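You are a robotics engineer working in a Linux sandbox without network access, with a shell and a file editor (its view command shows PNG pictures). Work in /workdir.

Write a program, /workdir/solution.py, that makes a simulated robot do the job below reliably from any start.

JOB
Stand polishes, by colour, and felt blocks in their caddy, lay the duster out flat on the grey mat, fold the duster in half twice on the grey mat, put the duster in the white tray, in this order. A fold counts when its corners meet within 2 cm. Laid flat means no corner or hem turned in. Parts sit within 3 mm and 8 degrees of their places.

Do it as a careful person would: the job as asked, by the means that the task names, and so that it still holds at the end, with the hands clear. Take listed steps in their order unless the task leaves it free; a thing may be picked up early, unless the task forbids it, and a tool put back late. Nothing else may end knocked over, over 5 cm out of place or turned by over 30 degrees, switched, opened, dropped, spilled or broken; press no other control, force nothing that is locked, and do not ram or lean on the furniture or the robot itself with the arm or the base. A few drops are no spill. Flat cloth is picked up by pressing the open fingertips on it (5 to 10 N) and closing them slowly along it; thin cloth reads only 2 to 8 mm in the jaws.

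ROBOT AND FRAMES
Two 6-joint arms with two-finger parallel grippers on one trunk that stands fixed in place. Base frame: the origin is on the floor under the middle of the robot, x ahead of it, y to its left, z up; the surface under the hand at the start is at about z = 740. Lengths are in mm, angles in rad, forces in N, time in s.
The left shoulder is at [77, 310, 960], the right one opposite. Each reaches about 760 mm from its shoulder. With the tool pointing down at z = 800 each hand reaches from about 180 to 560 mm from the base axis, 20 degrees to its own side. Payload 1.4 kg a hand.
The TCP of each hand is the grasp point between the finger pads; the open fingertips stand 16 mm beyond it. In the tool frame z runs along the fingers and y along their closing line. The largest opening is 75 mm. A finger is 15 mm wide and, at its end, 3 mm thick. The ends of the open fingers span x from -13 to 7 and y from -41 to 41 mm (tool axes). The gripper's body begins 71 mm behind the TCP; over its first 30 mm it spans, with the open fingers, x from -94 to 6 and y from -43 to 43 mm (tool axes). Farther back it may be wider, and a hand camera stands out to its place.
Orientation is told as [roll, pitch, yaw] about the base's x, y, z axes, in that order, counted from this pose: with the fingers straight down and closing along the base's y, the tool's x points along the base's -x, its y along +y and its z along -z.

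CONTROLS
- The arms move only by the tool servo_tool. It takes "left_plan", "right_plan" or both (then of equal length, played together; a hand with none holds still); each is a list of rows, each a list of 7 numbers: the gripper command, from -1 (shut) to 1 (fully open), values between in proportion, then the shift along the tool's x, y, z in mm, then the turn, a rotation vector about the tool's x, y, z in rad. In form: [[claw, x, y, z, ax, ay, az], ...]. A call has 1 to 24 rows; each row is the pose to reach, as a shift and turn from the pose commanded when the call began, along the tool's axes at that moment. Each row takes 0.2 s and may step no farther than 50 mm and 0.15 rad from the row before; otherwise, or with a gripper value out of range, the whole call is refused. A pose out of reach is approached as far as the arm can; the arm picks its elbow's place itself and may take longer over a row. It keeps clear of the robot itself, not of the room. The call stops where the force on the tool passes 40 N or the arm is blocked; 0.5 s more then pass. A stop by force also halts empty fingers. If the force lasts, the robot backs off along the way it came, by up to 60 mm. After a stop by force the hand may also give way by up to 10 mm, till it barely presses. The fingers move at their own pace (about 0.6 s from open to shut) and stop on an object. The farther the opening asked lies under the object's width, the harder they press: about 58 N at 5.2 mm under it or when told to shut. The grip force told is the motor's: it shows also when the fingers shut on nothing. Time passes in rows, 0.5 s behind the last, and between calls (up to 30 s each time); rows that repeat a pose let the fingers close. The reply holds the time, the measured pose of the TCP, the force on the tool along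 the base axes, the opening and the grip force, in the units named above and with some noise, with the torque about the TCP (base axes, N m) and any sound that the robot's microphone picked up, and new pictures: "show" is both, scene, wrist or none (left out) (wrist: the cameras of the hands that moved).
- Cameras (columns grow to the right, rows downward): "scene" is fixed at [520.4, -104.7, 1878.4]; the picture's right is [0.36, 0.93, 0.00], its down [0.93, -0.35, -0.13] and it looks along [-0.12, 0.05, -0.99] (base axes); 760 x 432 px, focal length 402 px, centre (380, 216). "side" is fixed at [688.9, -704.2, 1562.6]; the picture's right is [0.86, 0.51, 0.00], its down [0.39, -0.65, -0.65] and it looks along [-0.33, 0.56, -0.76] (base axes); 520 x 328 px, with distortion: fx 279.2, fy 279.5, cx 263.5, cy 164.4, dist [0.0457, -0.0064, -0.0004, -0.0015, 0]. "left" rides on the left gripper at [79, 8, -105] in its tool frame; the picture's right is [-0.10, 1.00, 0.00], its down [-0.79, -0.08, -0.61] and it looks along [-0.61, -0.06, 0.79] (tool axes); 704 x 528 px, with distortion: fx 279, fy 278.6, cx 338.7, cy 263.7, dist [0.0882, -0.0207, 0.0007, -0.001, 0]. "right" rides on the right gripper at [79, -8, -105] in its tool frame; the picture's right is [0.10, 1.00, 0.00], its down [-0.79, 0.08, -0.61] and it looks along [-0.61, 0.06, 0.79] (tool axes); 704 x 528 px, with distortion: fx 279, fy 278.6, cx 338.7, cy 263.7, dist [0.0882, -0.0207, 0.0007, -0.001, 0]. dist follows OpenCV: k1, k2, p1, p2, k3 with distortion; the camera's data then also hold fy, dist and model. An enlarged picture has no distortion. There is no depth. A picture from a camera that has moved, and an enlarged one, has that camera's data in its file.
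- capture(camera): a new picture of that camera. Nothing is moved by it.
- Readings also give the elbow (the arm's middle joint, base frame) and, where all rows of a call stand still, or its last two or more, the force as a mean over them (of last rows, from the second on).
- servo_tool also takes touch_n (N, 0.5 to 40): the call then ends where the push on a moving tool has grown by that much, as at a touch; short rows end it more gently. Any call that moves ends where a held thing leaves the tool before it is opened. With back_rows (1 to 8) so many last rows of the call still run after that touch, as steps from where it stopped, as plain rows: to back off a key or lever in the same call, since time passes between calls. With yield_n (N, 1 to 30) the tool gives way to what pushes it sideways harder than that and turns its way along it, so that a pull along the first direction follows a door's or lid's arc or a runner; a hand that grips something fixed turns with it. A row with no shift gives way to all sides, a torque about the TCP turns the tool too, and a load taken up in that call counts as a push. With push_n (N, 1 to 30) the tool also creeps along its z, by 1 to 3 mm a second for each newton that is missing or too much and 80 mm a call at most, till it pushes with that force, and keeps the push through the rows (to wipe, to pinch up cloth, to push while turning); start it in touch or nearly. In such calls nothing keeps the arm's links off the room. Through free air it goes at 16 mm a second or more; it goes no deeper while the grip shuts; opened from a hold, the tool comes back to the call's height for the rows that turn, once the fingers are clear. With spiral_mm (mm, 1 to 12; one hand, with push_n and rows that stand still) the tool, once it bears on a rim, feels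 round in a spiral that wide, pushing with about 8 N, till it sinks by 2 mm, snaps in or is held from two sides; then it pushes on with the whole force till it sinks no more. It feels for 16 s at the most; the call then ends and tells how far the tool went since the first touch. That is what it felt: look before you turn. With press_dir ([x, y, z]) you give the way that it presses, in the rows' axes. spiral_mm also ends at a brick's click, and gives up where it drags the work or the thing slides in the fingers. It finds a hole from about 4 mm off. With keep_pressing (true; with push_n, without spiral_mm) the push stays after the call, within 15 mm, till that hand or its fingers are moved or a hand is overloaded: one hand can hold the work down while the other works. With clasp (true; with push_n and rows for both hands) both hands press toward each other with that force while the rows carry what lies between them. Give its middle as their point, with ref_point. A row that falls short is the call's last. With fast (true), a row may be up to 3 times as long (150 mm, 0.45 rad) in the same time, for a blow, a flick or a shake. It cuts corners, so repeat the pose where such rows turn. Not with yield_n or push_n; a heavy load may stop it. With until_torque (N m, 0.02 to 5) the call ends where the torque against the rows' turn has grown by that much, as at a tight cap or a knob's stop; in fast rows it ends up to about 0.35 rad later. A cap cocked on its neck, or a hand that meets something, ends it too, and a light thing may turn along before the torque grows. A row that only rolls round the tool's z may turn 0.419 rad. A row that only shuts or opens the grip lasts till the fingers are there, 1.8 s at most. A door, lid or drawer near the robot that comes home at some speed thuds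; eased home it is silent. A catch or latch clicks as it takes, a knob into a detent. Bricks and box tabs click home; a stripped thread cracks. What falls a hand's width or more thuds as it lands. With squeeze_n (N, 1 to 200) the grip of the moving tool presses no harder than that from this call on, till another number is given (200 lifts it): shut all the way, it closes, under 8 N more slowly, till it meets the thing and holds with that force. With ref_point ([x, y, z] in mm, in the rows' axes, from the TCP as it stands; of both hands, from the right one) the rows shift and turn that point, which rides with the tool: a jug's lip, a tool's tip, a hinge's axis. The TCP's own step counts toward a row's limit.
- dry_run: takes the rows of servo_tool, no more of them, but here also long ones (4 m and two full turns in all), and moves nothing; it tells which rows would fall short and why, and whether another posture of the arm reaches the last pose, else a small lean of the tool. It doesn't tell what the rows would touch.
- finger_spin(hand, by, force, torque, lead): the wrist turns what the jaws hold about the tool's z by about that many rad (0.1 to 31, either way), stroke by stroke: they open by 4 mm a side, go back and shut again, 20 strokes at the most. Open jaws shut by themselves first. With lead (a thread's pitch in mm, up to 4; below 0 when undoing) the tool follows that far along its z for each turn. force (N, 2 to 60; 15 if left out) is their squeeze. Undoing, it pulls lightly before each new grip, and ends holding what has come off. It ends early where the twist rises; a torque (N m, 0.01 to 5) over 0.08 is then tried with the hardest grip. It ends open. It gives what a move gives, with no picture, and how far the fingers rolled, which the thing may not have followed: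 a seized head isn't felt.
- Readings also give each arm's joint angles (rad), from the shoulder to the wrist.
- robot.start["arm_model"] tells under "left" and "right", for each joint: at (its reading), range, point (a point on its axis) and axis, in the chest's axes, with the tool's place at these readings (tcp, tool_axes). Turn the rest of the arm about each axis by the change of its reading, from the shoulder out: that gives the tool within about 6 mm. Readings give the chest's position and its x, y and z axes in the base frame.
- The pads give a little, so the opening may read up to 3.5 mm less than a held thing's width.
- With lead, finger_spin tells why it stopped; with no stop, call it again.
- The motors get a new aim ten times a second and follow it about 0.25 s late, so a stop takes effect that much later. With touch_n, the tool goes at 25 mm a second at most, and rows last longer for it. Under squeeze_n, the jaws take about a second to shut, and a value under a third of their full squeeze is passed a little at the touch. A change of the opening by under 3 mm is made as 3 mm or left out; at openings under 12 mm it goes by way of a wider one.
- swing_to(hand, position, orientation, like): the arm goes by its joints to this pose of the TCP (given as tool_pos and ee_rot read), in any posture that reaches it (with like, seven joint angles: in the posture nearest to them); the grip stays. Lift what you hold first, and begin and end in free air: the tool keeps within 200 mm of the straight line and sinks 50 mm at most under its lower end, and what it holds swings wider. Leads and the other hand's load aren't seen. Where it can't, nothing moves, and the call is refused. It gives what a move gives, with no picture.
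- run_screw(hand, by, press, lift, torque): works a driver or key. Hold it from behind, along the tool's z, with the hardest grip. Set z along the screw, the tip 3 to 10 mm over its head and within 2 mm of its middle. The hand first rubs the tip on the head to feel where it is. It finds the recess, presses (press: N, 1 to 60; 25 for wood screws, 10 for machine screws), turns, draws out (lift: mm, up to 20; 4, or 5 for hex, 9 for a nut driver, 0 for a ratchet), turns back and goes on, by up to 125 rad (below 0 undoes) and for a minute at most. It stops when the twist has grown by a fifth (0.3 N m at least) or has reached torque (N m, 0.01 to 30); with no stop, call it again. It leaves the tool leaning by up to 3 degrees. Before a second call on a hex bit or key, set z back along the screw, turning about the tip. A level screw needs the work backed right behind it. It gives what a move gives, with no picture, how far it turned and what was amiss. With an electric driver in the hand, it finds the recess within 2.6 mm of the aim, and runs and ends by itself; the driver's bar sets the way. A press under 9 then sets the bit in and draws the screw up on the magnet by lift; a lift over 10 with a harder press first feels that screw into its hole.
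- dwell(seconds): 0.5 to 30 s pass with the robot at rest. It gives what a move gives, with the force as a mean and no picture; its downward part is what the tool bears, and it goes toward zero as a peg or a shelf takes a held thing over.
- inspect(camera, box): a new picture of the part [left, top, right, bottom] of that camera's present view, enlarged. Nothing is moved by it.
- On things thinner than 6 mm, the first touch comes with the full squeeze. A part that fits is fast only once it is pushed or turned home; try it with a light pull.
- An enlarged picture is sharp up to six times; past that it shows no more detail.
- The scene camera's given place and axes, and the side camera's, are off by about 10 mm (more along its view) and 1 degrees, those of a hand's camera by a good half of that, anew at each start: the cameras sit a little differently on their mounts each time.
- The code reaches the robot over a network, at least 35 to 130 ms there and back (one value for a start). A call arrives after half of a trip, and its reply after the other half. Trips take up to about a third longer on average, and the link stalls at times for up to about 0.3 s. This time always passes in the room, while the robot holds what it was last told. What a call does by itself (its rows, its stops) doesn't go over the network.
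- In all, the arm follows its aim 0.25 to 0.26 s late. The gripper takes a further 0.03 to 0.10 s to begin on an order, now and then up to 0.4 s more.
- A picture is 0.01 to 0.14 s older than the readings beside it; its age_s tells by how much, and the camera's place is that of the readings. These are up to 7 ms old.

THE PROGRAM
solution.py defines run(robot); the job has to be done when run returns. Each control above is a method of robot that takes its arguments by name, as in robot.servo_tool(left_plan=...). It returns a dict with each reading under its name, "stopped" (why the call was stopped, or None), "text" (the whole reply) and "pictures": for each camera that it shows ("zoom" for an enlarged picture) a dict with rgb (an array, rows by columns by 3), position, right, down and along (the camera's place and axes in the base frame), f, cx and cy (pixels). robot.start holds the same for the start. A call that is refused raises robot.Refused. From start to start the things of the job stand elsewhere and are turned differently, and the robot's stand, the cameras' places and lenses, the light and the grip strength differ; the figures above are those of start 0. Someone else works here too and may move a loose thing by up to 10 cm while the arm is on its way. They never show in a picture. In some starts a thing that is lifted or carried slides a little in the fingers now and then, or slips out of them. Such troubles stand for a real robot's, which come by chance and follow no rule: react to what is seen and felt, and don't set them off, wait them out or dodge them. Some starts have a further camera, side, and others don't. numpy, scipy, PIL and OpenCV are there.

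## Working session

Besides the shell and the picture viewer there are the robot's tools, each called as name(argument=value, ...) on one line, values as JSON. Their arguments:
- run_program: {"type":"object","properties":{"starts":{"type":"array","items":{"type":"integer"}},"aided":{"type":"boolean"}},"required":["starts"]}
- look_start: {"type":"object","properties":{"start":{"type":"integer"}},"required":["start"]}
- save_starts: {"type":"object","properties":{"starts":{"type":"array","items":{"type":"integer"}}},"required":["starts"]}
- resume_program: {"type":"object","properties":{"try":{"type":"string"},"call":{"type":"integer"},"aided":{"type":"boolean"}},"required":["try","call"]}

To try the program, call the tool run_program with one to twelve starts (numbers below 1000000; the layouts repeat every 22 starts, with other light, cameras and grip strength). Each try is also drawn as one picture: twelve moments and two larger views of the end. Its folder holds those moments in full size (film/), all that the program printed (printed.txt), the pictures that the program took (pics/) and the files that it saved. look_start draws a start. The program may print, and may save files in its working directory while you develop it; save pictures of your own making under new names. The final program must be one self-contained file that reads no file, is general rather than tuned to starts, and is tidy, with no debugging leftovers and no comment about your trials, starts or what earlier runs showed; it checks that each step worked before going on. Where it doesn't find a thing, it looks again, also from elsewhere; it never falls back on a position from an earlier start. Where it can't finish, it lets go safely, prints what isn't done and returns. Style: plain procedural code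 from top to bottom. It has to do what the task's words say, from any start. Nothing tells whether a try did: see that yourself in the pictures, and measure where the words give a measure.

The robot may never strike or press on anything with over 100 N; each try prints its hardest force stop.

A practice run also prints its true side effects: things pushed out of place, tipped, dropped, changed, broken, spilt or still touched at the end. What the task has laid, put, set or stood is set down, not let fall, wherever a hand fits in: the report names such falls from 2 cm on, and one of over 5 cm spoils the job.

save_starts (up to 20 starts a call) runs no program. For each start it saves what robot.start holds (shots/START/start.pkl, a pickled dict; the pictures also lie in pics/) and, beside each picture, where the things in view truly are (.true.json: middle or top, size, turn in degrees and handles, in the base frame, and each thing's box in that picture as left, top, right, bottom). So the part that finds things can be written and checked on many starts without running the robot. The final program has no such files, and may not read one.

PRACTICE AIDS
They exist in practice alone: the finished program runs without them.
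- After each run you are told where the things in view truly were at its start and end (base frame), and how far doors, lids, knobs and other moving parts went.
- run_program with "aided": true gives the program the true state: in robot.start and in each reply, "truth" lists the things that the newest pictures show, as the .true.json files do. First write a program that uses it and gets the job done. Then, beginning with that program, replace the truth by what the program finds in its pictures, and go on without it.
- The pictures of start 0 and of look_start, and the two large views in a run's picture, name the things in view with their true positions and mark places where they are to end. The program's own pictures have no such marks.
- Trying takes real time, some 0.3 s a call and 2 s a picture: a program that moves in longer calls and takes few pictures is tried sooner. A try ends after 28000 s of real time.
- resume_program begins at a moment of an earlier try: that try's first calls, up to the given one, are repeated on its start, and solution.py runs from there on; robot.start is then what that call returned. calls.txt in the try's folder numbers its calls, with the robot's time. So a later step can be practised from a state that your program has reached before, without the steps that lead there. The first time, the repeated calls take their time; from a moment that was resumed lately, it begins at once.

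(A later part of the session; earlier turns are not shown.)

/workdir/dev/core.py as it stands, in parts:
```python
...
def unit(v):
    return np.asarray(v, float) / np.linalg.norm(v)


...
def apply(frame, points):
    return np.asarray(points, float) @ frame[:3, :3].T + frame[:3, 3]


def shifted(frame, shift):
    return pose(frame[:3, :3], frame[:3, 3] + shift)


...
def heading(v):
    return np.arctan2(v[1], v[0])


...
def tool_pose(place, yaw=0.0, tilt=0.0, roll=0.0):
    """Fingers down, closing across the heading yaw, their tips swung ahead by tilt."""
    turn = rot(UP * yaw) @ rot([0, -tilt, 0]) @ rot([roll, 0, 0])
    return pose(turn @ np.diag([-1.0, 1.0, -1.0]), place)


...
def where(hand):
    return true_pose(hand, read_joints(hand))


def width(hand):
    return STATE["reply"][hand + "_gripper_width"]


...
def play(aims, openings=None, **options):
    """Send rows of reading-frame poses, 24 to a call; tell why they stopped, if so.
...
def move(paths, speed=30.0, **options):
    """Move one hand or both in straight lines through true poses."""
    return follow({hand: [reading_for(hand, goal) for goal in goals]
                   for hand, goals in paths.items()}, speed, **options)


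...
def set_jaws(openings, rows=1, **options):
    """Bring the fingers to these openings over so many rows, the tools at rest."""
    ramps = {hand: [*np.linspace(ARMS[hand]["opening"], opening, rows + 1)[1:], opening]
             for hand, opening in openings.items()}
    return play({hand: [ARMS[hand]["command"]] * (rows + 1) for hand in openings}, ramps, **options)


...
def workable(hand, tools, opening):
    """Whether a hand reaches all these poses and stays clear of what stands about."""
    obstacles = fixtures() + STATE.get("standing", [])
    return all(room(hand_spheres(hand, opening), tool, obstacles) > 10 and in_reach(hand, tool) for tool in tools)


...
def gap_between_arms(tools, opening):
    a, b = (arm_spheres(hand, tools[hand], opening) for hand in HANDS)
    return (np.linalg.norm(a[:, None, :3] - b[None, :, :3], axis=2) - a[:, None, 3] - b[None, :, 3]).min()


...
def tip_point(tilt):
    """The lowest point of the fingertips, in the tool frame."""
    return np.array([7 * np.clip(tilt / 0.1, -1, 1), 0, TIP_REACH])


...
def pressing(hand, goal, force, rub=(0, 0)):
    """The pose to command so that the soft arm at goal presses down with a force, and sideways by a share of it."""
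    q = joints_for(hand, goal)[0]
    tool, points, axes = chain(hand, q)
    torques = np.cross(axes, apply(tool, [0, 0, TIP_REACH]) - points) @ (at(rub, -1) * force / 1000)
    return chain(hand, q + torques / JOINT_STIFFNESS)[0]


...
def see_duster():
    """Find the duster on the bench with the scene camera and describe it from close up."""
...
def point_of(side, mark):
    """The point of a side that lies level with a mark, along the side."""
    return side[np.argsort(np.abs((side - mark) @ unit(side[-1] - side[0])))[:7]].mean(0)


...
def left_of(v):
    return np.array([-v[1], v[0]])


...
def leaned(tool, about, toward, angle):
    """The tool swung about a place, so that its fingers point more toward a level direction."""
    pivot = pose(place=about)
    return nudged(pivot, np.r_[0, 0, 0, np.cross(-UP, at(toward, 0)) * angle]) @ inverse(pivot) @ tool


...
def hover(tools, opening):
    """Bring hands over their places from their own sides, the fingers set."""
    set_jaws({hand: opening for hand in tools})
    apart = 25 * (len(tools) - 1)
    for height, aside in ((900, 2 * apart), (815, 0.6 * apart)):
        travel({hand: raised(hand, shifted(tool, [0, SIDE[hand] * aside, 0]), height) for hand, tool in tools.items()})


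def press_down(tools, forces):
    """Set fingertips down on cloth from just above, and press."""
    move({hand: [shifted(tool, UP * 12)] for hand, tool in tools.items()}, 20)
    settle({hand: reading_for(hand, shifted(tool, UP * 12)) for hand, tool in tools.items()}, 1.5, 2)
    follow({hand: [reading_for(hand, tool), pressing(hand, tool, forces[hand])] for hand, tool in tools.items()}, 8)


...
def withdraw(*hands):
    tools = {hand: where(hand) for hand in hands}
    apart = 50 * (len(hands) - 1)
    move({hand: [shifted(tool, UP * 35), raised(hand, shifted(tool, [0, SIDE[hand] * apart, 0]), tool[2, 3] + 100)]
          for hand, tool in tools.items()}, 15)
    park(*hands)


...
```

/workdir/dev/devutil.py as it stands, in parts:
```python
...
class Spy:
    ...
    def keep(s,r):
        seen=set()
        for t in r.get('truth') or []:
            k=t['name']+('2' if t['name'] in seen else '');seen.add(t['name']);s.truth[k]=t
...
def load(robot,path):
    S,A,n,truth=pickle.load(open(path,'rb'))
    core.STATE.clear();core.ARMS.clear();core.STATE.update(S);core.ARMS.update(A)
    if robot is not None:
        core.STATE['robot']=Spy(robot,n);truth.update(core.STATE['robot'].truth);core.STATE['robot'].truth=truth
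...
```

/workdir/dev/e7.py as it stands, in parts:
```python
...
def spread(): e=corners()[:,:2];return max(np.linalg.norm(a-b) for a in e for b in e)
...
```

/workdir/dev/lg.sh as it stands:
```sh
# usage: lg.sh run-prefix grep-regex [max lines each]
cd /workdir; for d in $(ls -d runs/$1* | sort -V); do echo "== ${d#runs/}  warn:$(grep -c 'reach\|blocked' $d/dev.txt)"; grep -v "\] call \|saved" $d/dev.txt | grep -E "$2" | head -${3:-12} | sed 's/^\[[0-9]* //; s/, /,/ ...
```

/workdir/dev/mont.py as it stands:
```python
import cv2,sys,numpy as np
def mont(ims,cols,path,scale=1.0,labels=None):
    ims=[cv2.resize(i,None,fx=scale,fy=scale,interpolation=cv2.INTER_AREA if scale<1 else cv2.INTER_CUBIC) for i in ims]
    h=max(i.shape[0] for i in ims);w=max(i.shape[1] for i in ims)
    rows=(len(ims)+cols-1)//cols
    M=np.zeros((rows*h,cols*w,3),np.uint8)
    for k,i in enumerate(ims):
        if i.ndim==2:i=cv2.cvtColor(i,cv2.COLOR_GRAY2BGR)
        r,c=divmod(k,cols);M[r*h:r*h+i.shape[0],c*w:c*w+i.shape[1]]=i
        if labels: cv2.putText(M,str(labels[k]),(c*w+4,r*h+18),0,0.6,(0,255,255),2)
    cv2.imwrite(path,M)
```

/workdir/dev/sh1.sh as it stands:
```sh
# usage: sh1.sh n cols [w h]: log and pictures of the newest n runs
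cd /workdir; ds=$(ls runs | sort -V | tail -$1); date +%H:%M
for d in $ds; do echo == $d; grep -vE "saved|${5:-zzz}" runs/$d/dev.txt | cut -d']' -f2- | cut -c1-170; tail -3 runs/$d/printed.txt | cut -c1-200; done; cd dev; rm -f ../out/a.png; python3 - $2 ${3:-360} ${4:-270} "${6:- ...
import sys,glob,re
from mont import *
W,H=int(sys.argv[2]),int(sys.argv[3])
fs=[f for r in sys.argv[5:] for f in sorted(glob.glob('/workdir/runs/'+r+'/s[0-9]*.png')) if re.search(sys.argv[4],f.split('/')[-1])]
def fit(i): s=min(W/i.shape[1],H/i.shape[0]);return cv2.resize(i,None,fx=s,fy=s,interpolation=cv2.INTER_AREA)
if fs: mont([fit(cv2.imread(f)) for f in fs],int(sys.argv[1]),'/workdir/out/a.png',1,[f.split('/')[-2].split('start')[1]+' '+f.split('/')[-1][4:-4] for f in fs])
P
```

```bash
cd /workdir/dev; sh lg.sh 096 "TK|F1|P [0-9]|H len| D |F2| T |CL|TR|EXC|limit" 22
```

```text
== 096_start1  warn:0
258] TK 2.1 ('r',[11,14],[17,13],2.1,[134,-134]) ('l',[15,15],[15,18],2.1,[131,-131])
280] F1 1 [[-10,6],[-3,5]]
310] P 46 {'share': 0} TB0 [[-5,-11],[-4,-4]] cm 12 axerr -4
331] TK 2.1 ('r',[11,18],[20,17],3.9,[130,134,-135,-132])
337] H len [144,143,146,128] L [-2,115] W 2.1 3.6
342] D 0.3 0.3 0 0 [[-40,11],[-15,2],[31,-1],[24,-11]] max 72
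356] D 0.8 0.3 15 10 [[-30,16],[-11,2],[26,-6],[15,-12]] max 60
367] D 0.3 0.3 30 0 [[-29,20],[-10,-4],[26,-4],[14,-12]] max 61
379] F2 max 61
379] T 46 88
459] CL [[-12,22],[-9,5],[17,-11],[4,-15]] max 44 3.9
469] CL [[-14,18],[-9,5],[17,-9],[6,-14]] max 41 3.9
480] TR max 41.9 [[-15,17],[-9,6],[18,-8],[7,-14]] z [1,1,1,2] box [[-102,-73],[59,78]] moved [0,0]
== 096_start3  warn:1
212] TK 2.5 ('r',[13,36],[17,36],2.2,[134,-112]) ('l',[18,70],[16,0],2.5,[129,-133])
299] TK 2.5 ('r',[10,14],[12,15],2.2,[135,-135]) ('l',[18,74],[17,76],2.5,[127,-134])
436] TK 2.8 ('r',[14,15],[14,17],2.2,[133,-134]) ('l',[18,56],[16,10],2.8,[126,-134])
577] TK 2.2 ('r',[12,13],[15,14],2.2,[133,-135]) ('l',[20,72],[18,28],2.2,[126,-133])
596] EXC ('b96');cal(robot);LIMIT[0]=1000;step1()|                                           ~~~~~^^|  File "/workdir/dev/e10.py",line 19,in step1|    else: raise Unfinis
== 096_start4  warn:0
185] TK 2.6 ('r',[9,14],[14,14],2.6,[134,-134]) ('l',[13,22],[14,27],2.6,[131,-122])
209] F1 1 [[2,5],[-2,5]]
241] P 46 {'share': 0} TB0 [[-6,1],[-5,-2]] cm 6 axerr 1
262] TK 2.3 ('r',[15,18],[21,18],3.8,[130,131,-136,-130])
269] H len [140,141,141,131] L [-3,113] W 2.3 3.8
274] D 0.3 0.3 0 0 [[5,7],[-31,11],[14,-10],[12,-8]] max 49
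288] D 0.8 0.3 15 10 [[5,7],[-29,13],[15,-9],[9,-11]] max 50
299] D 0.3 0.3 30 0 [[5,3],[-29,8],[14,-4],[11,-7]] max 44
311] F2 max 44
311] T 46 88
416] CL [[4,2],[-27,7],[14,-4],[9,-5]] max 42 3.5
426] CL [[0,4],[-13,-7],[13,5],[0,-2]] max 29 3.5
437] TR max 29.2 [[-1,3],[-13,-7],[13,5],[1,-1]] z [1,1,1,4] box [[-111,-75],[73,96]] moved [0,0]
== 096_start5  warn:0
697] EXC   File "/workdir/dev/e10.py",line 17,in step1|    d=lay_out();keep('laid',d);way=fold_once(d,n)|  File "/workdir/dev/core.py",line 1836,in lay_out|    raise Unfi
== 096_start6  warn:0
275] TK 2.5 ('r',[12,34],[20,33],2.3,[132,-112]) ('l',[15,70],[17,0],2.5,[131,-131])
411] TK 2.3 ('r',[10,33],[17,33],2.5,[129,-111]) ('l',[16,71],[16,0],2.3,[132,-133])
563] TK 2.5 ('r',[8,12],[18,10],2.5,[132,-135]) ('l',[17,9],[16,13],2.5,[129,-134])
585] F1 1 [[-10,9],[-5,7]]
618] P 36 {'share': 0} TB0 [[-8,-9],[-7,-5]] cm 13 axerr -3
639] TK 1.8 ('r',[5,19],[13,19],3.2,[128,137,-133,-122])
645] H len [137,139,142,120] L [1,113] W 1.8 3.2
650] D 0.3 0.3 0 0 [[-6,33],[-20,4],[17,-17],[8,-21]] max 55
664] D 0.8 0.3 15 10 [[4,36],[-22,13],[18,-20],[-1,-29]] max 65
676] D 0.3 0.3 30 0 [[2,36],[-27,12],[19,-21],[5,-28]] max 64
689] F2 max 65
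689] T 46 76
789] CL [[4,35],[-27,15],[17,-22],[6,-27]] max 63 8.6
798] CL [[-6,30],[-7,9],[12,-17],[2,-23]] max 54 8.6
809] TR max 54.4 [[-9,30],[-8,8],[13,-16],[4,-23]] z [1,1,1,2] box [[-110,-84],[76,93]] moved [-3,-2]
== 096_start7  warn:1
244] TK 2.8 ('r',[10,34],[14,35],2.2,[133,-113]) ('l',[17,71],[16,0],2.8,[131,-133])
306] TK 2.2 ('r',[11,13],[17,15],2.2,[132,-137]) ('l',[20,68],[18,-6],2.2,[126,-132])
393] TK 2.8 ('r',[14,12],[17,13],2.8,[132,-136]) ('l',[19,48],[17,-15],2.8,[127,-134])
457] TK 2.0 ('r',[9,11],[13,11],2.5,[133,-135]) ('l',[20,74],[18,0],2.0,[129,-131])
480] EXC ('b96');cal(robot);LIMIT[0]=1000;step1()|                                           ~~~~~^^|  File "/workdir/dev/e10.py",line 19,in step1|    else: raise Unfinis
== 096_start8  warn:0
227] TK 2.9 ('r',[12,16],[19,15],2.2,[134,-135]) ('l',[14,16],[15,23],2.9,[130,-127])
250] F1 1 [[-3,2],[-2,3]]
280] P 46 {'share': 0} TB0 [[-1,-3],[-3,-2]] cm 8 axerr -2
300] TK 2.2 ('r',[6,15],[15,14],4.3,[132,134,-137,-134])
306] H len [140,138,142,132] L [0,118] W 2.2 4.3
311] D 0.3 0.3 0 0 [[-4,6],[-8,2],[9,-4],[4,-4]] max 18
324] D 0.8 0.3 15 10 [[-1,4],[-5,1],[6,-2],[0,-3]] max 11
336] D 0.3 0.3 30 0 [[2,6],[-11,-2],[6,-2],[2,-2]] max 17
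348] F2 max 16
348] T 38 88
453] CL [[3,6],[-8,-4],[7,-1],[-2,-1]] max 15 4.3
462] CL [[4,5],[-8,-7],[7,1],[-3,1]] max 17 4.3
473] TR max 15.2 [[3,5],[-7,-6],[6,1],[-3,0]] z [2,1,4,6] box [[-95,-79],[74,92]] moved [0,0]
== 096_start10  warn:0
179] TK 2.0 ('r',[11,13],[14,12],2.8,[134,-135]) ('l',[18,14],[23,14],2.0,[129,-134])
203] F1 1 [[-4,5],[-1,6]]
235] P 36 {'share': 0} TB0 [[-4,-4],[-4,0]] cm 0 axerr -1
255] TK 2.5 ('r',[10,14],[16,12],3.1,[132,135,-138,-131])
261] H len [140,139,143,128] L [1,108] W 2.2 3.1
266] D 0.3 0.3 0 0 [[-7,12],[-11,-8],[12,0],[6,-4]] max 24
280] D 0.8 0.3 15 10 [[5,15],[-16,-10],[11,1],[0,-6]] max 33
292] D 0.3 0.3 30 0 [[2,13],[-15,-8],[11,1],[2,-6]] max 27
304] F2 max 28
304] T 38 76
402] CL [[1,13],[-15,-9],[11,0],[3,-4]] max 28 3.1
412] CL [[-2,15],[-6,-14],[8,3],[-1,-5]] max 30 3.1
422] TR max 29.8 [[-2,16],[-7,-14],[8,3],[0,-5]] z [2,1,1,3] box [[-93,-81],[73,81]] moved [0,0]
== 096_start12  warn:0
232] TK 2.6 ('r',[13,15],[17,14],2.2,[136,-133]) ('l',[16,13],[16,15],2.6,[127,-134])
256] F1 1 [[-9,6],[-3,5]]
287] P 36 {'share': -0.5} TB0 [[-5,-8],[-4,-3]] cm 9 axerr -1
307] TK 1.9 ('r',[8,16],[12,18],3.3,[133,134,-135,-131])
313] H len [141,139,144,128] L [-8,114] W 1.9 3.3
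318] D 0.3 0.3 0 0 [[-8,21],[-42,-11],[24,-2],[27,-9]] max 69
332] D 0.8 0.3 15 10 [[-7,32],[-33,-5],[23,-8],[18,-20]] max 58
343] D 0.3 0.3 30 0 [[-11,15],[-14,-3],[16,0],[9,-12]] max 34
356] F2 max 36
356] T 30 88
432] CL [[-7,16],[-5,-2],[14,-1],[-2,-13]] max 29 3.3
441] CL [[-9,14],[-6,-3],[16,2],[-1,-12]] max 27 3.3
452] TR max 28.2 [[-9,14],[-6,-3],[16,3],[-1,-13]] z [2,1,1,1] box [[-80,-69],[92,98]] moved [0,-1]
== 096_start17  warn:0
226] TK 2.7 ('r',[21,14],[25,13],2.8,[133,-135]) ('l',[18,41],[18,64],2.7,[128,-107])
761] EXC   File "/workdir/dev/e10.py",line 17,in step1|    d=lay_out();keep('laid',d);way=fold_once(d,n)|  File "/workdir/dev/core.py",line 1836,in lay_out|    raise Unfi
```

```bash
cd /workdir/dev; python3 - <<'P'
import glob,cv2
from mont import mont
ims=[];nm=[]
for s in (1,4,6,8,10,12):
  for k in ('fold1','turned','fold2'):
    f=sorted(glob.glob('/workdir/runs/096_start%d/s*_%s.png'%(s,k)))[-1];ims.append(cv2.resize(cv2.imread(f),(230,230)));nm.append('%d %s'%(s,k))
mont(ims,6,'/workdir/out/a.png',1,nm)
P
sh lg.sh 096_start5 "L \[|limit| W " 30;sh lg.sh 096_start17 "L \[|limit| W " 30
```

```text
== 096_start5  warn:0
95] L [] A 0.985 [302,299,302,301] [2,2,1,2] [-73,-329] 1.0
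113] W [('l',0.5),('r',2.2)]
127] W [('l',2.5)]
147] L ['lift'] A 0.917 [289,291,290,292] [1,2,4,2] [-60,-155] 0.95
164] W [('l',2.0)]
179] L ['drag'] A 0.855 [274,299,256,298] [1,1,4,1] [-61,5] 0.91
203] L ['pull'] A 0.975 [301,300,292,298] [0,1,2,1] [11,8] 1.0
226] L ['pull'] A 0.938 [297,298,290,294] [0,1,0,1] [17,12] 0.99
251] L ['pull'] A 0.927 [294,294,297,296] [1,1,3,1] [16,13] 0.98
274] L ['pull'] A 0.932 [293,298,294,293] [1,0,0,2] [21,16] 0.97
288] W [('l',2.3)]
305] L ['free'] A 0.730 [298,300,237,182] [0,1,2,0] [1,38] 0.76
332] L ['pull'] A 0.794 [298,299,292,181] [3,0,1,5] [-26,62] 0.85
358] L ['pull'] A 0.802 [298,298,291,184] [1,0,0,0] [-28,70] 0.86
384] L ['pull'] A 0.807 [297,299,295,184] [1,0,1,4] [-28,67] 0.87
410] L ['pull'] A 0.810 [298,299,295,184] [0,1,1,5] [-28,68] 0.87
425] W [('l',2.5)]
441] L ['free'] A 0.306 [261,108,141,185] [55,1,19,1] [-30,120] 0.34
458] W [('r',3.4)]
470] L ['drag'] A 0.262 [177,166,150,97] [7,4,18,532] [-62,-65] 0.3
497] L ['pull'] A 0.389 [180,259,101,275] [1,1,1,11] [124,-12] 0.44
526] L ['pull'] A 0.423 [219,235,111,250] [6,12,34,15] [-64,4] 0.46
551] L ['pull'] A 0.430 [232,250,108,246] [6,13,1,11] [32,-43] 0.47
577] L ['pull'] A 0.438 [235,239,102,275] [9,15,44,18] [0,-50] 0.48
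594] W [('l',0.0)]
610] W [('l',0.0)]
625] W [('l',0.0)]
645] L ['free'] A 0.439 [233,239,114,251] [8,13,27,21] [-5,-56] 0.48
671] L ['pull'] A 0.392 [191,313,61,281] [3,21,1,3] [100,15] 0.44
== 096_start17  warn:0
92] L [] A 0.981 [293,299,300,292] [4,0,0,1] [-84,-342] 1.0
111] W [('l',2.0),('r',3.1)]
126] L ['lift'] A 0.931 [283,293,290,299] [1,3,6,2] [-75,-163] 0.95
142] W [('l',2.0)]
156] L ['drag'] A 0.490 [161,296,143,303] [7,1,3,3] [-8,-16] 0.91
179] L ['pull'] A 0.862 [300,288,211,300] [0,2,4,87] [-84,15] 0.93
205] L ['pull'] A 0.975 [302,298,294,298] [0,2,1,1] [-10,16] 1.0
242] L [] A 0.912 [292,299,264,298] [1,1,2,1] [-6,21] 0.95
266] L ['pull'] A 0.928 [292,298,291,293] [2,1,2,1] [0,14] 0.96
290] L ['pull'] A 0.933 [293,293,297,297] [1,1,1,1] [0,10] 0.96
313] L ['pull'] A 0.922 [290,297,293,292] [2,1,1,2] [6,14] 0.97
338] L ['pull'] A 0.913 [293,292,294,296] [2,1,1,0] [3,10] 0.95
354] W [('l',2.0)]
371] L ['free'] A 0.695 [296,157,280,298] [1,2,15,0] [29,22] 0.75
396] L ['pull'] A 0.832 [284,225,292,294] [3,2,5,3] [-22,28] 0.87
422] L ['pull'] A 0.941 [291,296,294,294] [2,2,1,2] [-15,19] 0.98
446] L ['pull'] A 0.924 [291,296,294,292] [2,0,2,2] [-11,15] 0.97
469] L ['pull'] A 0.910 [291,291,294,295] [1,1,1,1] [-11,10] 0.95
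484] W [('l',1.8)]
497] L ['free'] A 0.685 [293,160,269,297] [0,3,23,0] [18,23] 0.73
523] L ['pull'] A 0.839 [280,239,294,296] [4,1,4,1] [-29,22] 0.88
547] L ['pull'] A 0.955 [296,297,297,293] [3,1,1,1] [-14,17] 0.99
573] L ['pull'] A 0.939 [293,293,299,296] [1,0,1,1] [-13,10] 0.98
595] L ['pull'] A 0.925 [297,290,289,296] [3,1,3,2] [-12,10] 0.97
610] W [('l',2.4)]
628] L ['free'] A 0.714 [297,298,225,200] [1,1,7,10] [-31,30] 0.75
653] L ['pull'] A 0.916 [297,295,271,299] [2,2,2,1] [-36,26] 0.95
678] L ['pull'] A 0.952 [299,298,289,292] [2,1,1,1] [-8,10] 0.99
702] L ['pull'] A 0.923 [292,292,297,296] [1,1,1,0] [-11,11] 0.95
726] L ['pull'] A 0.922 [292,296,292,292] [2,1,1,1] [-4,16] 0.96
```

View /workdir/out/a.png

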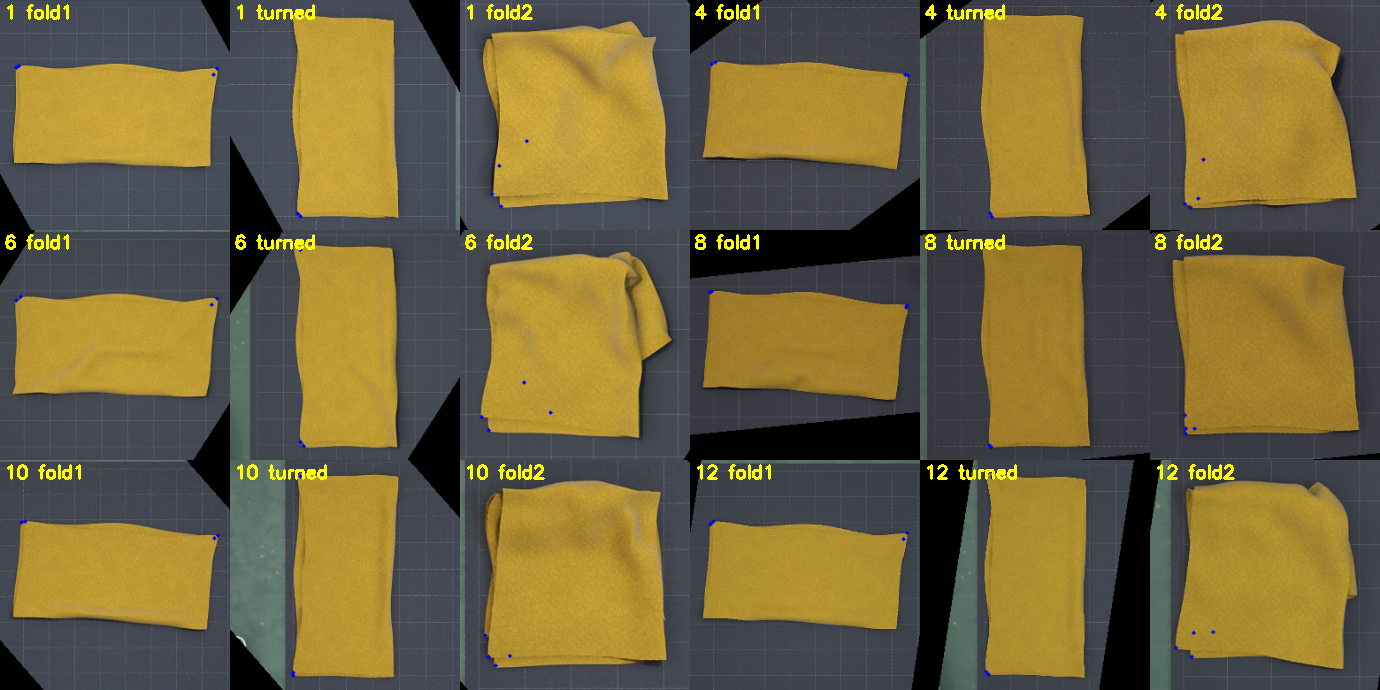

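```bash
cd /workdir/dev; ls -t *.py *.md *.txt 2>/dev/null | head -70 | tr '\n' ' '; echo; for f in e1 e2 e3 e4 e5 e6; do [ -f $f.py ] && echo "$f: $(grep -o '^def [a-z_0-9A-Z]*' $f.py | cut -c5- | tr '\n' ' ')"; done; ls /workdir/runs | sed 's/_start.*//' | uniq -c | awk '{printf "%s:%s ",$2,$1}'; ls /workdir/*.md /workdir/notes* 2>/dev/null
```

```text
pc2.py core.py e10.py devutil.py pc1.py an_study.py e9.py e8.py t_.py e7.py e6.py t12.py e5.py e4.py e3.py t11_.py t10_.py t6_.py t9_.py t8_.py p1.py t7_.py t4_.py t5_.py t3_.py t2_.py pv.py lay.py e2.py t1.py an.py exp.py push.py snaps.py build.py fr.py calfit.py matfit.py kin.py mont.py 
e2: sliding_paths plan_turn turn3 tipxy rollof mirror ptrial2 bulge plan1 fold1c fold2c fold2d 
e3: spread fold2e csnap true_tray transfer corner_grip shake blunt lay2 
e4: lpath sfold ufold rfold tubetest shut lab 
e5: zs vfold mfold nudge nudgelab fold1d turn4 guarded wide reset log_cloth turn5 
e6: shot mfold2 cycles rel clamp hangback slide clamp2 
003:1 004:3 005:3 006:1 007:1 008:1 009:3 010:1 011:1 012:6 013:1 014:1 015:1 016:1 017:12 018:1 019:1 020:1 021:8 022:1 023:1 024:1 025:1 026:1 027:1 028:1 029:1 030:1 031:1 032:1 033:1 034:1 035:1 036:1 037:1 038:1 039:12 040:1 041:10 042:7 043:1 044:1 045:1 046:1 047:8 048:1 049:1 050:1 051:8 052:8 053:6 054:1 055:8 056:1 057:1 058:1 059:1 060:1 061:4 062:1 063:1 064:1 065:1 066:8 067:1 068:8 069:1 070:1 071:8 072:1 073:1 074:1 075:1 076:1 077:1 078:1 079:1 080:1 081:1 082:1 083:1 084:12 085:1 086:1 087:1 088:1 089:1 090:1 091:1 092:8 093:1 094:1 095:1 096:10 
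```

```bash
cd /workdir/dev; sed -n '/^def sfold/,/^def tubetest/p' e4.py | cut -c1-260 | head -48; sed -n '/^def vfold/,/^def nudgelab/p' e5.py | cut -c1-240 | head -40; cd ../runs; for r in 057 058 059 060 061 062 063 064 065 066 067 068; do for d in ${r}_*; do echo "$d $(grep -E 'max' $d/dev.txt | tail -1 | cut -d']' -f2- | sed 's/, /,/g' | cut -c1-110)"; done; done | head -32
```

```text
def sfold(n,depth=36,op=36,force=7,ins=None,tilt=.58,x0=-110,lean=.4,over=0,rf=3,look=True,air=0,extra=6,short=6,to=.3,tc=.7,oi=4.5,f2=7):
    m=STATE['mat'][:2,3];d=see_duster();c=d['corners'];c0=corners()[:,:2]
    ax=unit(c[1]+c[2]-c[0]-c[3]);across=np.array([-ax[1],ax[0]]);o=STATE.get('open') if n==2 else None
    ins=ins or ({h:8 for h in HANDS} if n==1 else {h:oi if h==o else 18 for h in HANDS});TL={h:tilt if n==1 else to if h==o else tc for h in HANDS}
    order=np.argsort(c0@ax);held,free=order[:2],order[2:]
    S={};G={};Y={};z0=742+n
    for h,side,dist in (('right',d['sides'][0],depth),('left',d['sides'][2],-depth)):
        inw=-SIDE[h]*across;S[h]=edge_at(side,dist)[0]+inw*ins[h];Y[h]=heading(inw)
        if h==o: t=edge_at(side,dist+18)[0]-edge_at(side,dist-18)[0];Y[h]=heading(t)+np.pi/2
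        G[h]=best_tilt(h,at(S[h],743 if h==o else z0),Y[h],TL[h],op,.2,.76)
    near=(c[0]+c[3])/2;sh=np.array([m[0]+x0-near[0],0]);H=300-depth-op/2;U=150-depth-op/2
    rel=lambda h,x,z,s=0:at(S[h]+sh+s+ax*(x-depth),742+z)
    up={h:lpath(h,[at(S[h],790),at(S[h]+ax*15,870),rel(h,-10,H-30),rel(h,-35,H+14)],Y[h],TL[h],ax,[0,.1,0,0]) for h in HANDS}
    dn={h:lpath(h,[rel(h,*p) for p in ((-20,H-2),(15,H-18),(60,H-45),(120,H-98),(175,U))],Y[h],TL[h],ax,[0]*5) for h in HANDS}
    log('gap',round(gap_between_arms(G,op)))
    set_jaws({h:op for h in HANDS});travel({h:raised(h,shifted(G[h],at(SIDE[h]*across*40,0)),900) for h in HANDS});travel({h:raised(h,shifted(G[h],at(SIDE[h]*across*10,0)),830) for h in HANDS})
    press_down(G,force);set_jaws({h:0 for h in HANDS},int(op/4.5));c1=tb();w=[width(h) for h in HANDS]
    move({h:[shifted(G[h],UP*15)] for h in HANDS},10)
    log('S%d W'%n,w,[width(h) for h in HANDS],'held',I(held),'g',I((c1-c0)@ax))
    if look: zsnap('up',o or 'left');STATE['wc']=None
    move(up,20);tb();log('S hang',I(corners()[:,2]-742),[width(h) for h in HANDS])
    if look: wsnap('hang',o or 'left')
    move(dn,15);csnap('half',200);e=corners()
    mine=c0[held].mean(0)+sh;s=e[free,:2].mean(0)-mine
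    if n==1:
        pair={h:(held[np.argmax(SIDE[h]*c0[held,1])],free[np.argmax(SIDE[h]*e[free,1])]) for h in HANDS};s={h:e[b,:2]-c0[a]-sh for h,(a,b) in pair.items()}
        gap_=(s['left']-s['right'])@across;s={h:s[h]-SIDE[h]*across*gap_/2+ax*short for h in HANDS}
    else: s={h:s for h in HANDS}
    log('S half',I(e[free]-at(mine,742)),I(list(s.values())))
    f=depth+op/2
    back={h:lpath(h,[rel(h,*p,s[h]) for p in ((142,U-4),(142-U*.45,U*.8),(f+6-over,36),(f-over,24),(f,2*n+8))],Y[h],TL[h],-ax,[0,0,lean,lean,lean]) for h in HANDS}
    move(back,10)
    E={h:shifted(G[h],at(sh+s[h]+ax*op/2,2*n-1)) for h in HANDS}
    if look: zsnap('touch',o or 'left');STATE['wc']=None
    if air: move({h:[shifted(E[h],UP*air)] for h in HANDS},8)
    else: follow({h:[reading_for(h,shifted(E[h],UP*3)),pressing(h,E[h],rf)] for h in HANDS},6)
    log('S tips',I([tipxy(h)-apply(E[h],[7,0,16])[:2] for h in HANDS]),[STATE['reply'][h+'_force'][2] for h in HANDS])
    if look: zsnap('pressed',o or 'left');STATE['wc']=None
    k=int((op+extra)/4.5);u=np.r_[np.linspace(0,1,k+1)[1:],1]
    E1={h:shifted(E[h],at(-ax*(op+extra)/2,0)) for h in HANDS}
    play({h:[shifted(ARMS[h]['command'],at(-ax*(op+extra)/2*x,0)) for x in u] for h in HANDS},{h:(op+extra)*u for h in HANDS})
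    if look: zsnap('open',o or 'left');STATE['wc']=None
    move({h:[shifted(E1[h],UP*35),shifted(E1[h],at(SIDE[h]*across*60,90))] for h in HANDS},12);park(*HANDS)
    csnap('fold%d'%n,200 if n==1 else 125);e=corners()[:,:2]
    if n==1: log('F1',errs(),I([e[a]-e[b] for a,b in pair.values()]))
    else: log('F2 rel',I(e-e.mean(0)),'max %.1f'%spread())
    save('fold%d'%n)
def ufold(n,e=37.5,op=38,force=7,tilt=.58,to=.45,tc=.68,oi=4.5,ci=18,x0=40,rf=3,look=True,extra=4,short=0,opc=None,rel_='iron'):
def vfold(n,depth=21,op=32,force=7,tilt=.58,to=-.28,tc=.7,oi=4,ci=18,ins1=9,lean=.4,short=8,zr=8,zs_=2,sweep=45,rf=0,look=True,drag=True,wide=44,back=0):
    m=STATE['mat'][:2,3];d=see_duster();c=d['corners'];c0=corners()[:,:2]
    ax=unit(c[1]+c[2]-c[0]-c[3]);across=np.array([-ax[1],ax[0]]);o=STATE.get('open') if n==2 else None;eye=o or 'left'
    ins={h:ins1 if n==1 else oi if h==o else ci for h in HANDS};TL={h:tilt if n==1 else to if h==o else tc for h in HANDS}
    order=np.argsort(c0@ax);held,free=order[:2],order[2:];f=depth+op/2
    S={};G={};Y={};C={'right':c[0],'left':c[3]}
    for h,side,sg in (('right',d['sides'][0],1),('left',d['sides'][2],-1)):
        inw=-SIDE[h]*across;S[h]=edge_at(side,sg*depth)[0]+inw*ins[h];Y[h]=heading(inw)
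        if h==o: t=edge_at(side,sg*(depth+25))[0]-edge_at(side,sg*(depth-12))[0];Y[h]=heading(t*sg)+np.pi/2
        G[h]=best_tilt(h,at(S[h],743 if h==o else 742+n),Y[h],TL[h],op,-.4,.76)
    mid=c.mean(0);sh=np.array([m[0]-150-mid[0],0]) if drag else np.zeros(2);U=150-f
    rel=lambda h,x,z,s=0:at(S[h]+sh+s+ax*(x-depth),742+z)
    TL2={h:max(TL[h],.3) for h in HANDS}
    log('gap',round(gap_between_arms(G,op)))
    set_jaws({h:op for h in HANDS});travel({h:raised(h,shifted(G[h],at(SIDE[h]*across*40,0)),900) for h in HANDS});travel({h:raised(h,shifted(G[h],at(SIDE[h]*across*10,0)),830) for h in HANDS})
    press_down(G,force);t0=[tipxy(h,TL[h])-S[h] for h in HANDS]
    if look: zs('press',eye)
    set_jaws({h:0 for h in HANDS},int(op/4.5));c1=tb();w=[width(h) for h in HANDS]
    move({h:[shifted(G[h],UP*15)] for h in HANDS},10)
    log('V%d W'%n,w,[width(h) for h in HANDS],'tip',I(t0),'g',I(((c1-c0)@ax)[order]))
    if look: zs('up',eye)
    if min(width(h) for h in HANDS)<1: return
    xh=max(m[0]-200,215)-(mid[0]+sh[0])+150
    pts=((xh+20,60),(xh,115),(xh,135),(xh+5,U+6),(140,U+2)) if drag else ((60,60),(140,U+2))
    move({h:lpath(h,[rel(h,*p) for p in pts],Y[h],TL2[h],ax,[0]*5) for h in HANDS},14)
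    csnap('half',200);e=corners();far=see_far=None
    if n==1:
        pair={h:(held[np.argmax(SIDE[h]*c0[held,1])],free[np.argmax(SIDE[h]*e[free,1])]) for h in HANDS};s={h:e[b,:2]-c0[a]-sh-ax*300 for h,(a,b) in pair.items()}
        gap_=(s['left']-s['right'])@across;s={h:s[h]-SIDE[h]*across*gap_/2-ax*short for h in HANDS}
    else: s={h:e[free,:2].mean(0)-c0[held].mean(0)-sh-ax*(300+short) for h in HANDS}
    log('V half',I(list(s.values())),'z',I(e[order,2]-742),[width(h) for h in HANDS])
    X=300-f+depth-depth
    arc=[(150+U*np.sin(a)*.97,max(U*np.cos(a)*.97,0)) for a in (.35,.7,1.0,1.25)]+[(X-2,zr+2*n+8),(X,zr+2*n)]
    P={h:lpath(h,[rel(h,*p,s[h]) for p in arc],Y[h],TL2[h],-ax,[.1,.2,lean,lean,lean,lean]) for h in HANDS}
    move(P,10);settle({h:reading_for(h,P[h][-1]) for h in HANDS},1.5,2);q=tb()
    log('V over lowmoved',I(q[free]-e[free,:2]),'lean',[round(float(-where(h)[:2,2]@ax),2) for h in HANDS])
    if look: zs('over',eye)
    k=int(wide/6);u=np.r_[np.linspace(0,1,k+1)[1:],1]
    play({h:[shifted(ARMS[h]['command'],at(ax*(wide/2-back)*x,0)) for x in u] for h in HANDS},{h:wide*u for h in HANDS})
    if look: zs('open',eye)
057_start39  F2 rel [[6,21],[-3,-36],[9,10],[-13,4]] max 57.7
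058_start39  F2 rel [[1,2],[-10,-18],[3,12],[7,4]] max 31.8
059_start39  F2 rel [[4,0],[-12,2],[12,-10],[-3,10]] max 26.8
060_start39 
061_start1 
061_start15 
061_start23 
061_start5 
062_start39 
063_start39  F2 down [[-150,0],[-148,1],[148,-3],[149,1]] [0.0,0.0] rel [[-150,0],[-148,1],[148,-3],[149,1]] max 299.0
064_start39  F2 down [[0,-1],[-8,-5],[4,-1],[5,7]] [5.3,1.9] rel [[0,-1],[-8,-5],[4,-1],[5,7]] max 17.7
065_start39  N left (-15,0) 3 tip [-8,-2] moved [[-4,-1],[-4,-2],[-4,-2],[-3,-2]] max 18.4
066_start1  F2 down [[5,-8],[-16,-6],[5,4],[6,10]] [2.4,1.8] rel [[5,-8],[-15,-6],[5,5],[6,10]] max 26.4
066_start15  F2 down [[3,-20],[-19,-2],[8,6],[7,16]] [2.4,2.2] rel [[2,-21],[-20,-2],[8,6],[8,17]] max 38.5
066_start16  F2 down [[6,0],[-20,4],[5,-5],[8,1]] [3.1,2.0] rel [[6,0],[-20,4],[6,-5],[8,1]] max 28.2
066_start17  F2 down [[0,-16],[-15,-7],[8,6],[8,17]] [2.4,2.4] rel [[-1,-16],[-15,-7],[8,5],[8,17]] max 34.2
066_start2  F2 down [[6,11],[-12,6],[0,-9],[6,-9]] [3.9,1.8] rel [[6,10],[-12,6],[0,-9],[7,-8]] max 23.6
066_start5  F2 down [[4,-6],[-16,-5],[6,2],[6,9]] [2.5,1.8] rel [[4,-6],[-16,-5],[6,2],[6,9]] max 25.2
066_start7 
066_start9  F2 down [[-4,-8],[-18,-10],[12,1],[10,18]] [2.1,1.9] rel [[-5,-8],[-18,-10],[12,1],[11,18]] max 40.3
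067_start5 
068_start0 
068_start10  F2 B-T [[2,5],[2,3]] W [2.5,1.7] g [17,16,-9,-16] rel [[-2,10],[-9,1],[6,-4],[4,-7]] max 19.0
068_start20  F2 B-T [[6,5],[4,5]] W [2.6,1.8] g [13,16,-18,-20] rel [[-1,9],[-9,-4],[9,1],[0,-6]] max 18.7
068_start3 
068_start4  F2 B-T [[5,6],[3,3]] W [2.6,1.7] g [17,17,-14,-15] rel [[-8,11],[-10,4],[11,-6],[8,-9]] max 25.8
068_start6 
068_start7 
068_start8  F2 B-T [[7,4],[6,2]] W [4.3,5.0] g [17,17,-23,-24] rel [[2,0],[-5,-11],[11,9],[-8,3]] max 26.2
```

```bash
cd /workdir/runs; for d in 056_* 057_* 058_* 059_* 060_* 061_* 062_*; do echo "== $d"; grep -vE "saved|call|^\[[0-9 ]*\] L" $d/dev.txt | cut -d']' -f2- | sed 's/, /,/g' | cut -c1-140 | tail -5; done; ls 060_*/s*.png 061_start5/s*.png | xargs -n1 basename | tr '\n' ' '; grep -h "saved turned" 096_*/dev.txt | tr '\n' ' '
```

```text
== 056_start39
 S2 W [2.7,3.0] [2.5,1.7] held [2,1] g [-9,17,2,-8]
 S hang [1,243,132,1] [2.5,1.7]
 S half [[-45,-86,1],[-28,18,1]] [[-36,-34],[-36,-34]]
 S tips [[-3,-2],[-3,-1]] [0.9,2.9]
 F2 rel [[-22,108],[-26,38],[87,-144],[-39,-2]] max 273.6
== 057_start39
 S2 W [1.7,2.9] [1.7,2.1] held [2,1] g [-20,0,29,-17]
 S hang [17,272,265,12] [1.7,2.1]
 S half [[-10,-42,2],[8,-23,1]] [[-2,-32],[-2,-32]]
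 S tips [[-1,-2],[-2,0]] [7.4,3.6]
 F2 rel [[6,21],[-3,-36],[9,10],[-13,4]] max 57.7
== 058_start39
 U half [[2,-4,1],[-6,-28,1]] [[-2,-16],[-2,-16]]
 U over lowmoved [[-5,-2],[-3,-2]] r [[-30,-5],[-30,-5]] z [2,1,1,1]
 U over lowmoved [[-10,-19],[-12,-15]] r [[-8,-14],[-8,-14]] z [4,1,1,2]
 U release moved [[-1,-10],[-2,-9],[1,-9],[0,-7]]
 F2 rel [[1,2],[-10,-18],[3,12],[7,4]] max 31.8
== 059_start39
 astride [35.5,35.5] g [9,9,-20,-21] [1,-4,9,9] pred [[-13,-11],[-11,-19]]
 clamp [3.4,1.7] g [30,37,-22,-35] [11,8,9,19] pred [[9,0],[6,-16]]
 hang [[-9,-4,-7],[-13,-3,5],[8,-6,-9],[14,13,10]] [3.4,1.7]
 down [[4,0],[-12,2],[12,-10],[-3,10]]
 F2 rel [[4,0],[-12,2],[12,-10],[-3,10]] max 26.8
== 060_start39
 tube 0 6 44 9 tip [-1,-1] W 5.1 2.1
 tube -62 3 40 9 tip [-2,-3] W 4.4 2.1
 tube 62 9 56 10 tip [-1,0] W 7.4 4.8
== 061_start1
== 061_start15
 no tilt left [253.7 152.8 743. ] -0.9069087934085058
== 061_start23
== 061_start5
== 062_start39
 gap 184
 V1 W [1.9,1.7] [1.7,1.7] tip [[2,1],[-2,-3]] g [22,11,-11,-31]
 V half [[-9,-11],[-8,-11]] z [113,104,2,1] [1.9,1.7]
 V over lowmoved [[1,-4],[0,-2]] lean [0.25,0.32]
 F1 near-far L 73.0 R 32.8 | left-right near 291.7 far 295.2 | diag 304.8 289.8 [[-73,-2],[-32,6]]
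s01_p6_44.png s02_shut.png s03_up.png s04_after.png s05_p3_40.png s06_shut.png s07_up.png s08_after.png s09_p9_56.png s10_shut.png s11_up.png s12_after.png [177 310] saved turned [135 235] saved turned [165 287] saved turned [137 241] saved turned [350 618] saved turned [166 280] saved turned ls: cannot access '061_start5/s*.png': No such file or directory
```

```bash
cd /workdir/dev; cat > e11.py <<'P'
from e10 import *
def pad_pose(hand,spot,inward,ahead,o,tilt,lean=0):
    """finger on the 'ahead' side has its pad's lowest corner at spot; lean>0 points the fingers backward"""
    tool=leaned(tool_pose([0,0,0],heading(inward),tilt),np.zeros(3),-ahead,lean)
    s=np.sign(tool[:2,1]@ahead)
    return shifted(tool,spot-apply(tool,[tip_point(tilt)[0],s*o/2,TIP_REACH]))
def near_ok(hand,spot,inward,ahead,o,tilt,lean):
    for a,c in sorted(itertools.product(np.arange(-.6,1.3,.1),np.arange(-.2,.41,.1)),key=lambda q:abs(q[0]-lean)+2*abs(q[1])):
        T=pad_pose(hand,spot,inward,ahead,o,tilt+c,a)
        if workable(hand,[T],o): return T
    log('unreach',hand,I(spot));return pad_pose(hand,spot,inward,ahead,o,tilt,0)
def st(name,A,c0):
    e=tb()[IX];log(name,I((e[:,:2]-c0)@A),'z',I(e[:,2]-742),'W',width('left'),width('right'))
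def flip(d=28,out=10,F=5,tr=.35,tl=.65,ir=13,il=16,lean=.5,pics='r',over=0,zr=10,hh=2.5,wide=30):
    cloth=see_duster();sides=cloth['sides'];c=cloth['corners'];ahead=unit(c[1]+c[2]-c[0]-c[3]);A=np.array([ahead,left_of(ahead)]).T
    c0=tb()[IX][:,:2].copy();org=c0[2:].mean(0);st('0',A,org)
    end=sides[3];S={};D={}
    for h,k,f,ins,t in (('right',0,1,ir,tr),('left',3,2,il,tl)):
        inw=-SIDE[h]*left_of(ahead);S[h]=(point_of(end,c[k]+ins*inw)+d*ahead,inw,t);D[h]=point_of(sides[1],c[f]+ins*inw)-(d-over)*ahead
    op=d+out
    G=lambda h,o:pad_pose(h,at(S[h][0],MAT_Z+hh),S[h][1],ahead,o,S[h][2],-min(.25,np.arcsin(min(1,hh/max(o,1))))*-1*-1)
    G=lambda h,o:pad_pose(h,at(S[h][0],MAT_Z+hh),S[h][1],ahead,o,S[h][2],-min(.25,np.arcsin(min(1,hh/max(o,1)))))
    T0={h:G(h,op) for h in HANDS};log('ok',[workable(h,[T0[h]],op) for h in HANDS],'gap',I(gap_between_arms(T0,op)))
    hover(T0,op);press_down(T0,dict.fromkeys(HANDS,F));log('tip',[I(where(h)[:3,3]-T0[h][:3,3]) for h in HANDS])
    def P(n,w=90):
        if 'r' in pics: zs(n,'right',w)
        if 'l' in pics: zs(n+'L','left',w)
    P('press')
    os_=np.r_[np.arange(op-4,0,-4.),0,0];k=len(os_)//2
    for part,n in ((os_[:k],'half'),(os_[k:],'shut')):
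        play({h:[pressing(h,G(h,max(o,4)),F) for o in part] for h in HANDS},{h:list(part) for h in HANDS});P(n)
    st('shut',A,org)
    def path(marks): return {h:[near_ok(h,at(S[h][0]+(D[h]-S[h][0])*s,MAT_Z+z),S[h][1],ahead,4,S[h][2],l) for s,z,l in marks] for h in HANDS}
    move(path([(0.02,20,-.1),(.25,75,0)]),10);st('up',A,org);P('up',130)
    move(path([(.5,122,.2),(.75,76,lean),(.95,26,lean),(1,zr,lean)]),11);st('down',A,org);P('down')
    os_=np.linspace(0,wide,6)[1:];E={h:path([(1,zr,lean)])[h][0] for h in HANDS}
    set_jaws(dict.fromkeys(HANDS,wide),5);st('open',A,org);P('open')
    move({h:[shifted(E[h],at(ahead*25,12)),shifted(E[h],at(ahead*40,45))] for h in HANDS},8);P('off',130)
    withdraw(*HANDS);d_=see_duster();st('END',A,org);log('F2 max %.0f'%spread());keep('fold2',d_)
P
cat > ../solution.py <<'P'
import sys,os; sys.path.insert(0,'/workdir/dev')
from e11 import *
@guarded
def run(robot):
    load(robot,'/workdir/runs/096_start8/turned.pkl');LIMIT[0]=650;flip()
P
python3 -c "import e11"
```

```text
(no output)
```

resume_program(try="096_start8", call=166, aided=true)

```text
start 8: the program ran to its end; ended at 326 s after 35 calls; force stops 0; side effects: none; picture: runs/097_start8/film.png
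truly, at the start (base frame, mm): polish caddy middle [497.0, 359.0, 757.0], turned 98.0 degrees; coarse polish middle [328.0, 359.0, 786.0], turned -107.0 degrees; medium polish middle [319.0, 235.0, 786.0], turned 44.0 degrees; fine polish middle [359.0, 516.0, 786.0], turned -120.0 degrees; felt block middle [269.0, 418.0, 772.0], turned -112.0 degrees; felt block middle [320.0, 301.0, 772.0], turned -92.0 degrees; duster middle [349.0, -304.0, 741.0], its own corners [[199.0, -140.0, 740.0], [188.0, -442.0, 733.0], [490.0, -461.0, 741.0], [502.0, -159.0, 745.0]], 100% lying open; grey mat top [425.0, 20.0, 742.0], turned -90.0 degrees; white tray top [638.0, -335.0, 744.0], turned -91.0 degrees
truly, at the end (base frame, mm): polish caddy middle [497.0, 359.0, 757.0], turned 98.0 degrees; coarse polish middle [328.0, 359.0, 786.0], turned -107.0 degrees; medium polish middle [319.0, 235.0, 786.0], turned 44.0 degrees; fine polish middle [359.0, 516.0, 786.0], turned -120.0 degrees; felt block middle [269.0, 418.0, 772.0], turned -112.0 degrees; felt block middle [320.0, 301.0, 772.0], turned -92.0 degrees; duster middle [484.0, 10.0, 749.0], its own corners [[564.0, -71.0, 745.0], [544.0, -86.0, 744.0], [548.0, -84.0, 743.0], [397.0, 72.0, 751.0]], 29% lying open; grey mat top [425.0, 20.0, 742.0], turned -90.0 degrees; white tray top [638.0, -335.0, 744.0], turned -91.0 degrees
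```

```bash
cd /workdir/dev; sh sh1.sh 1 4 340 255
```

```text
12:40
== 097_start8
 0 [[-299, 4], [-300, 1], [2, 1], [-2, -1]] z [1, 7, 1, 2] W 0.0 0.0
 ok [True, True] gap 5
 tip [[-1, 1, 2], [0, -1, 2]]
 shut [[-275, 8], [-281, 12], [-5, 1], [-9, -2]] z [1, 15, 1, 2] W 2.2 3.6
 up [[-282, 73], [-210, 10], [-9, -3], [-13, -6]] z [10, 88, 1, 2] W 2.2 2.5
 down [[-155, 151], [-29, 11], [-15, -5], [-19, -8]] z [6, 25, 1, 2] W 2.2 2.2
 open [[-161, 152], [-15, 8], [-15, -6], [-19, -8]] z [9, 31, 1, 2] W 29.9 29.5
 call 194 servo_tool stopped:  ["right hand out of reach, approached as far as the arm can: row 3 (row 3: the arm can't take that pose from this posture; short by 7.0 mm 
 call 196 servo_tool stopped:  ["right hand out of reach, approached as far as the arm can: row 3 (row 3: the arm can't take that pose from this posture; short by 8.0 mm 
 END [[-162, 154], [0, 5], [-17, -7], [-21, -9]] z [9, 3, 1, 2] W 29.9 29.5
 F2 max 220
```

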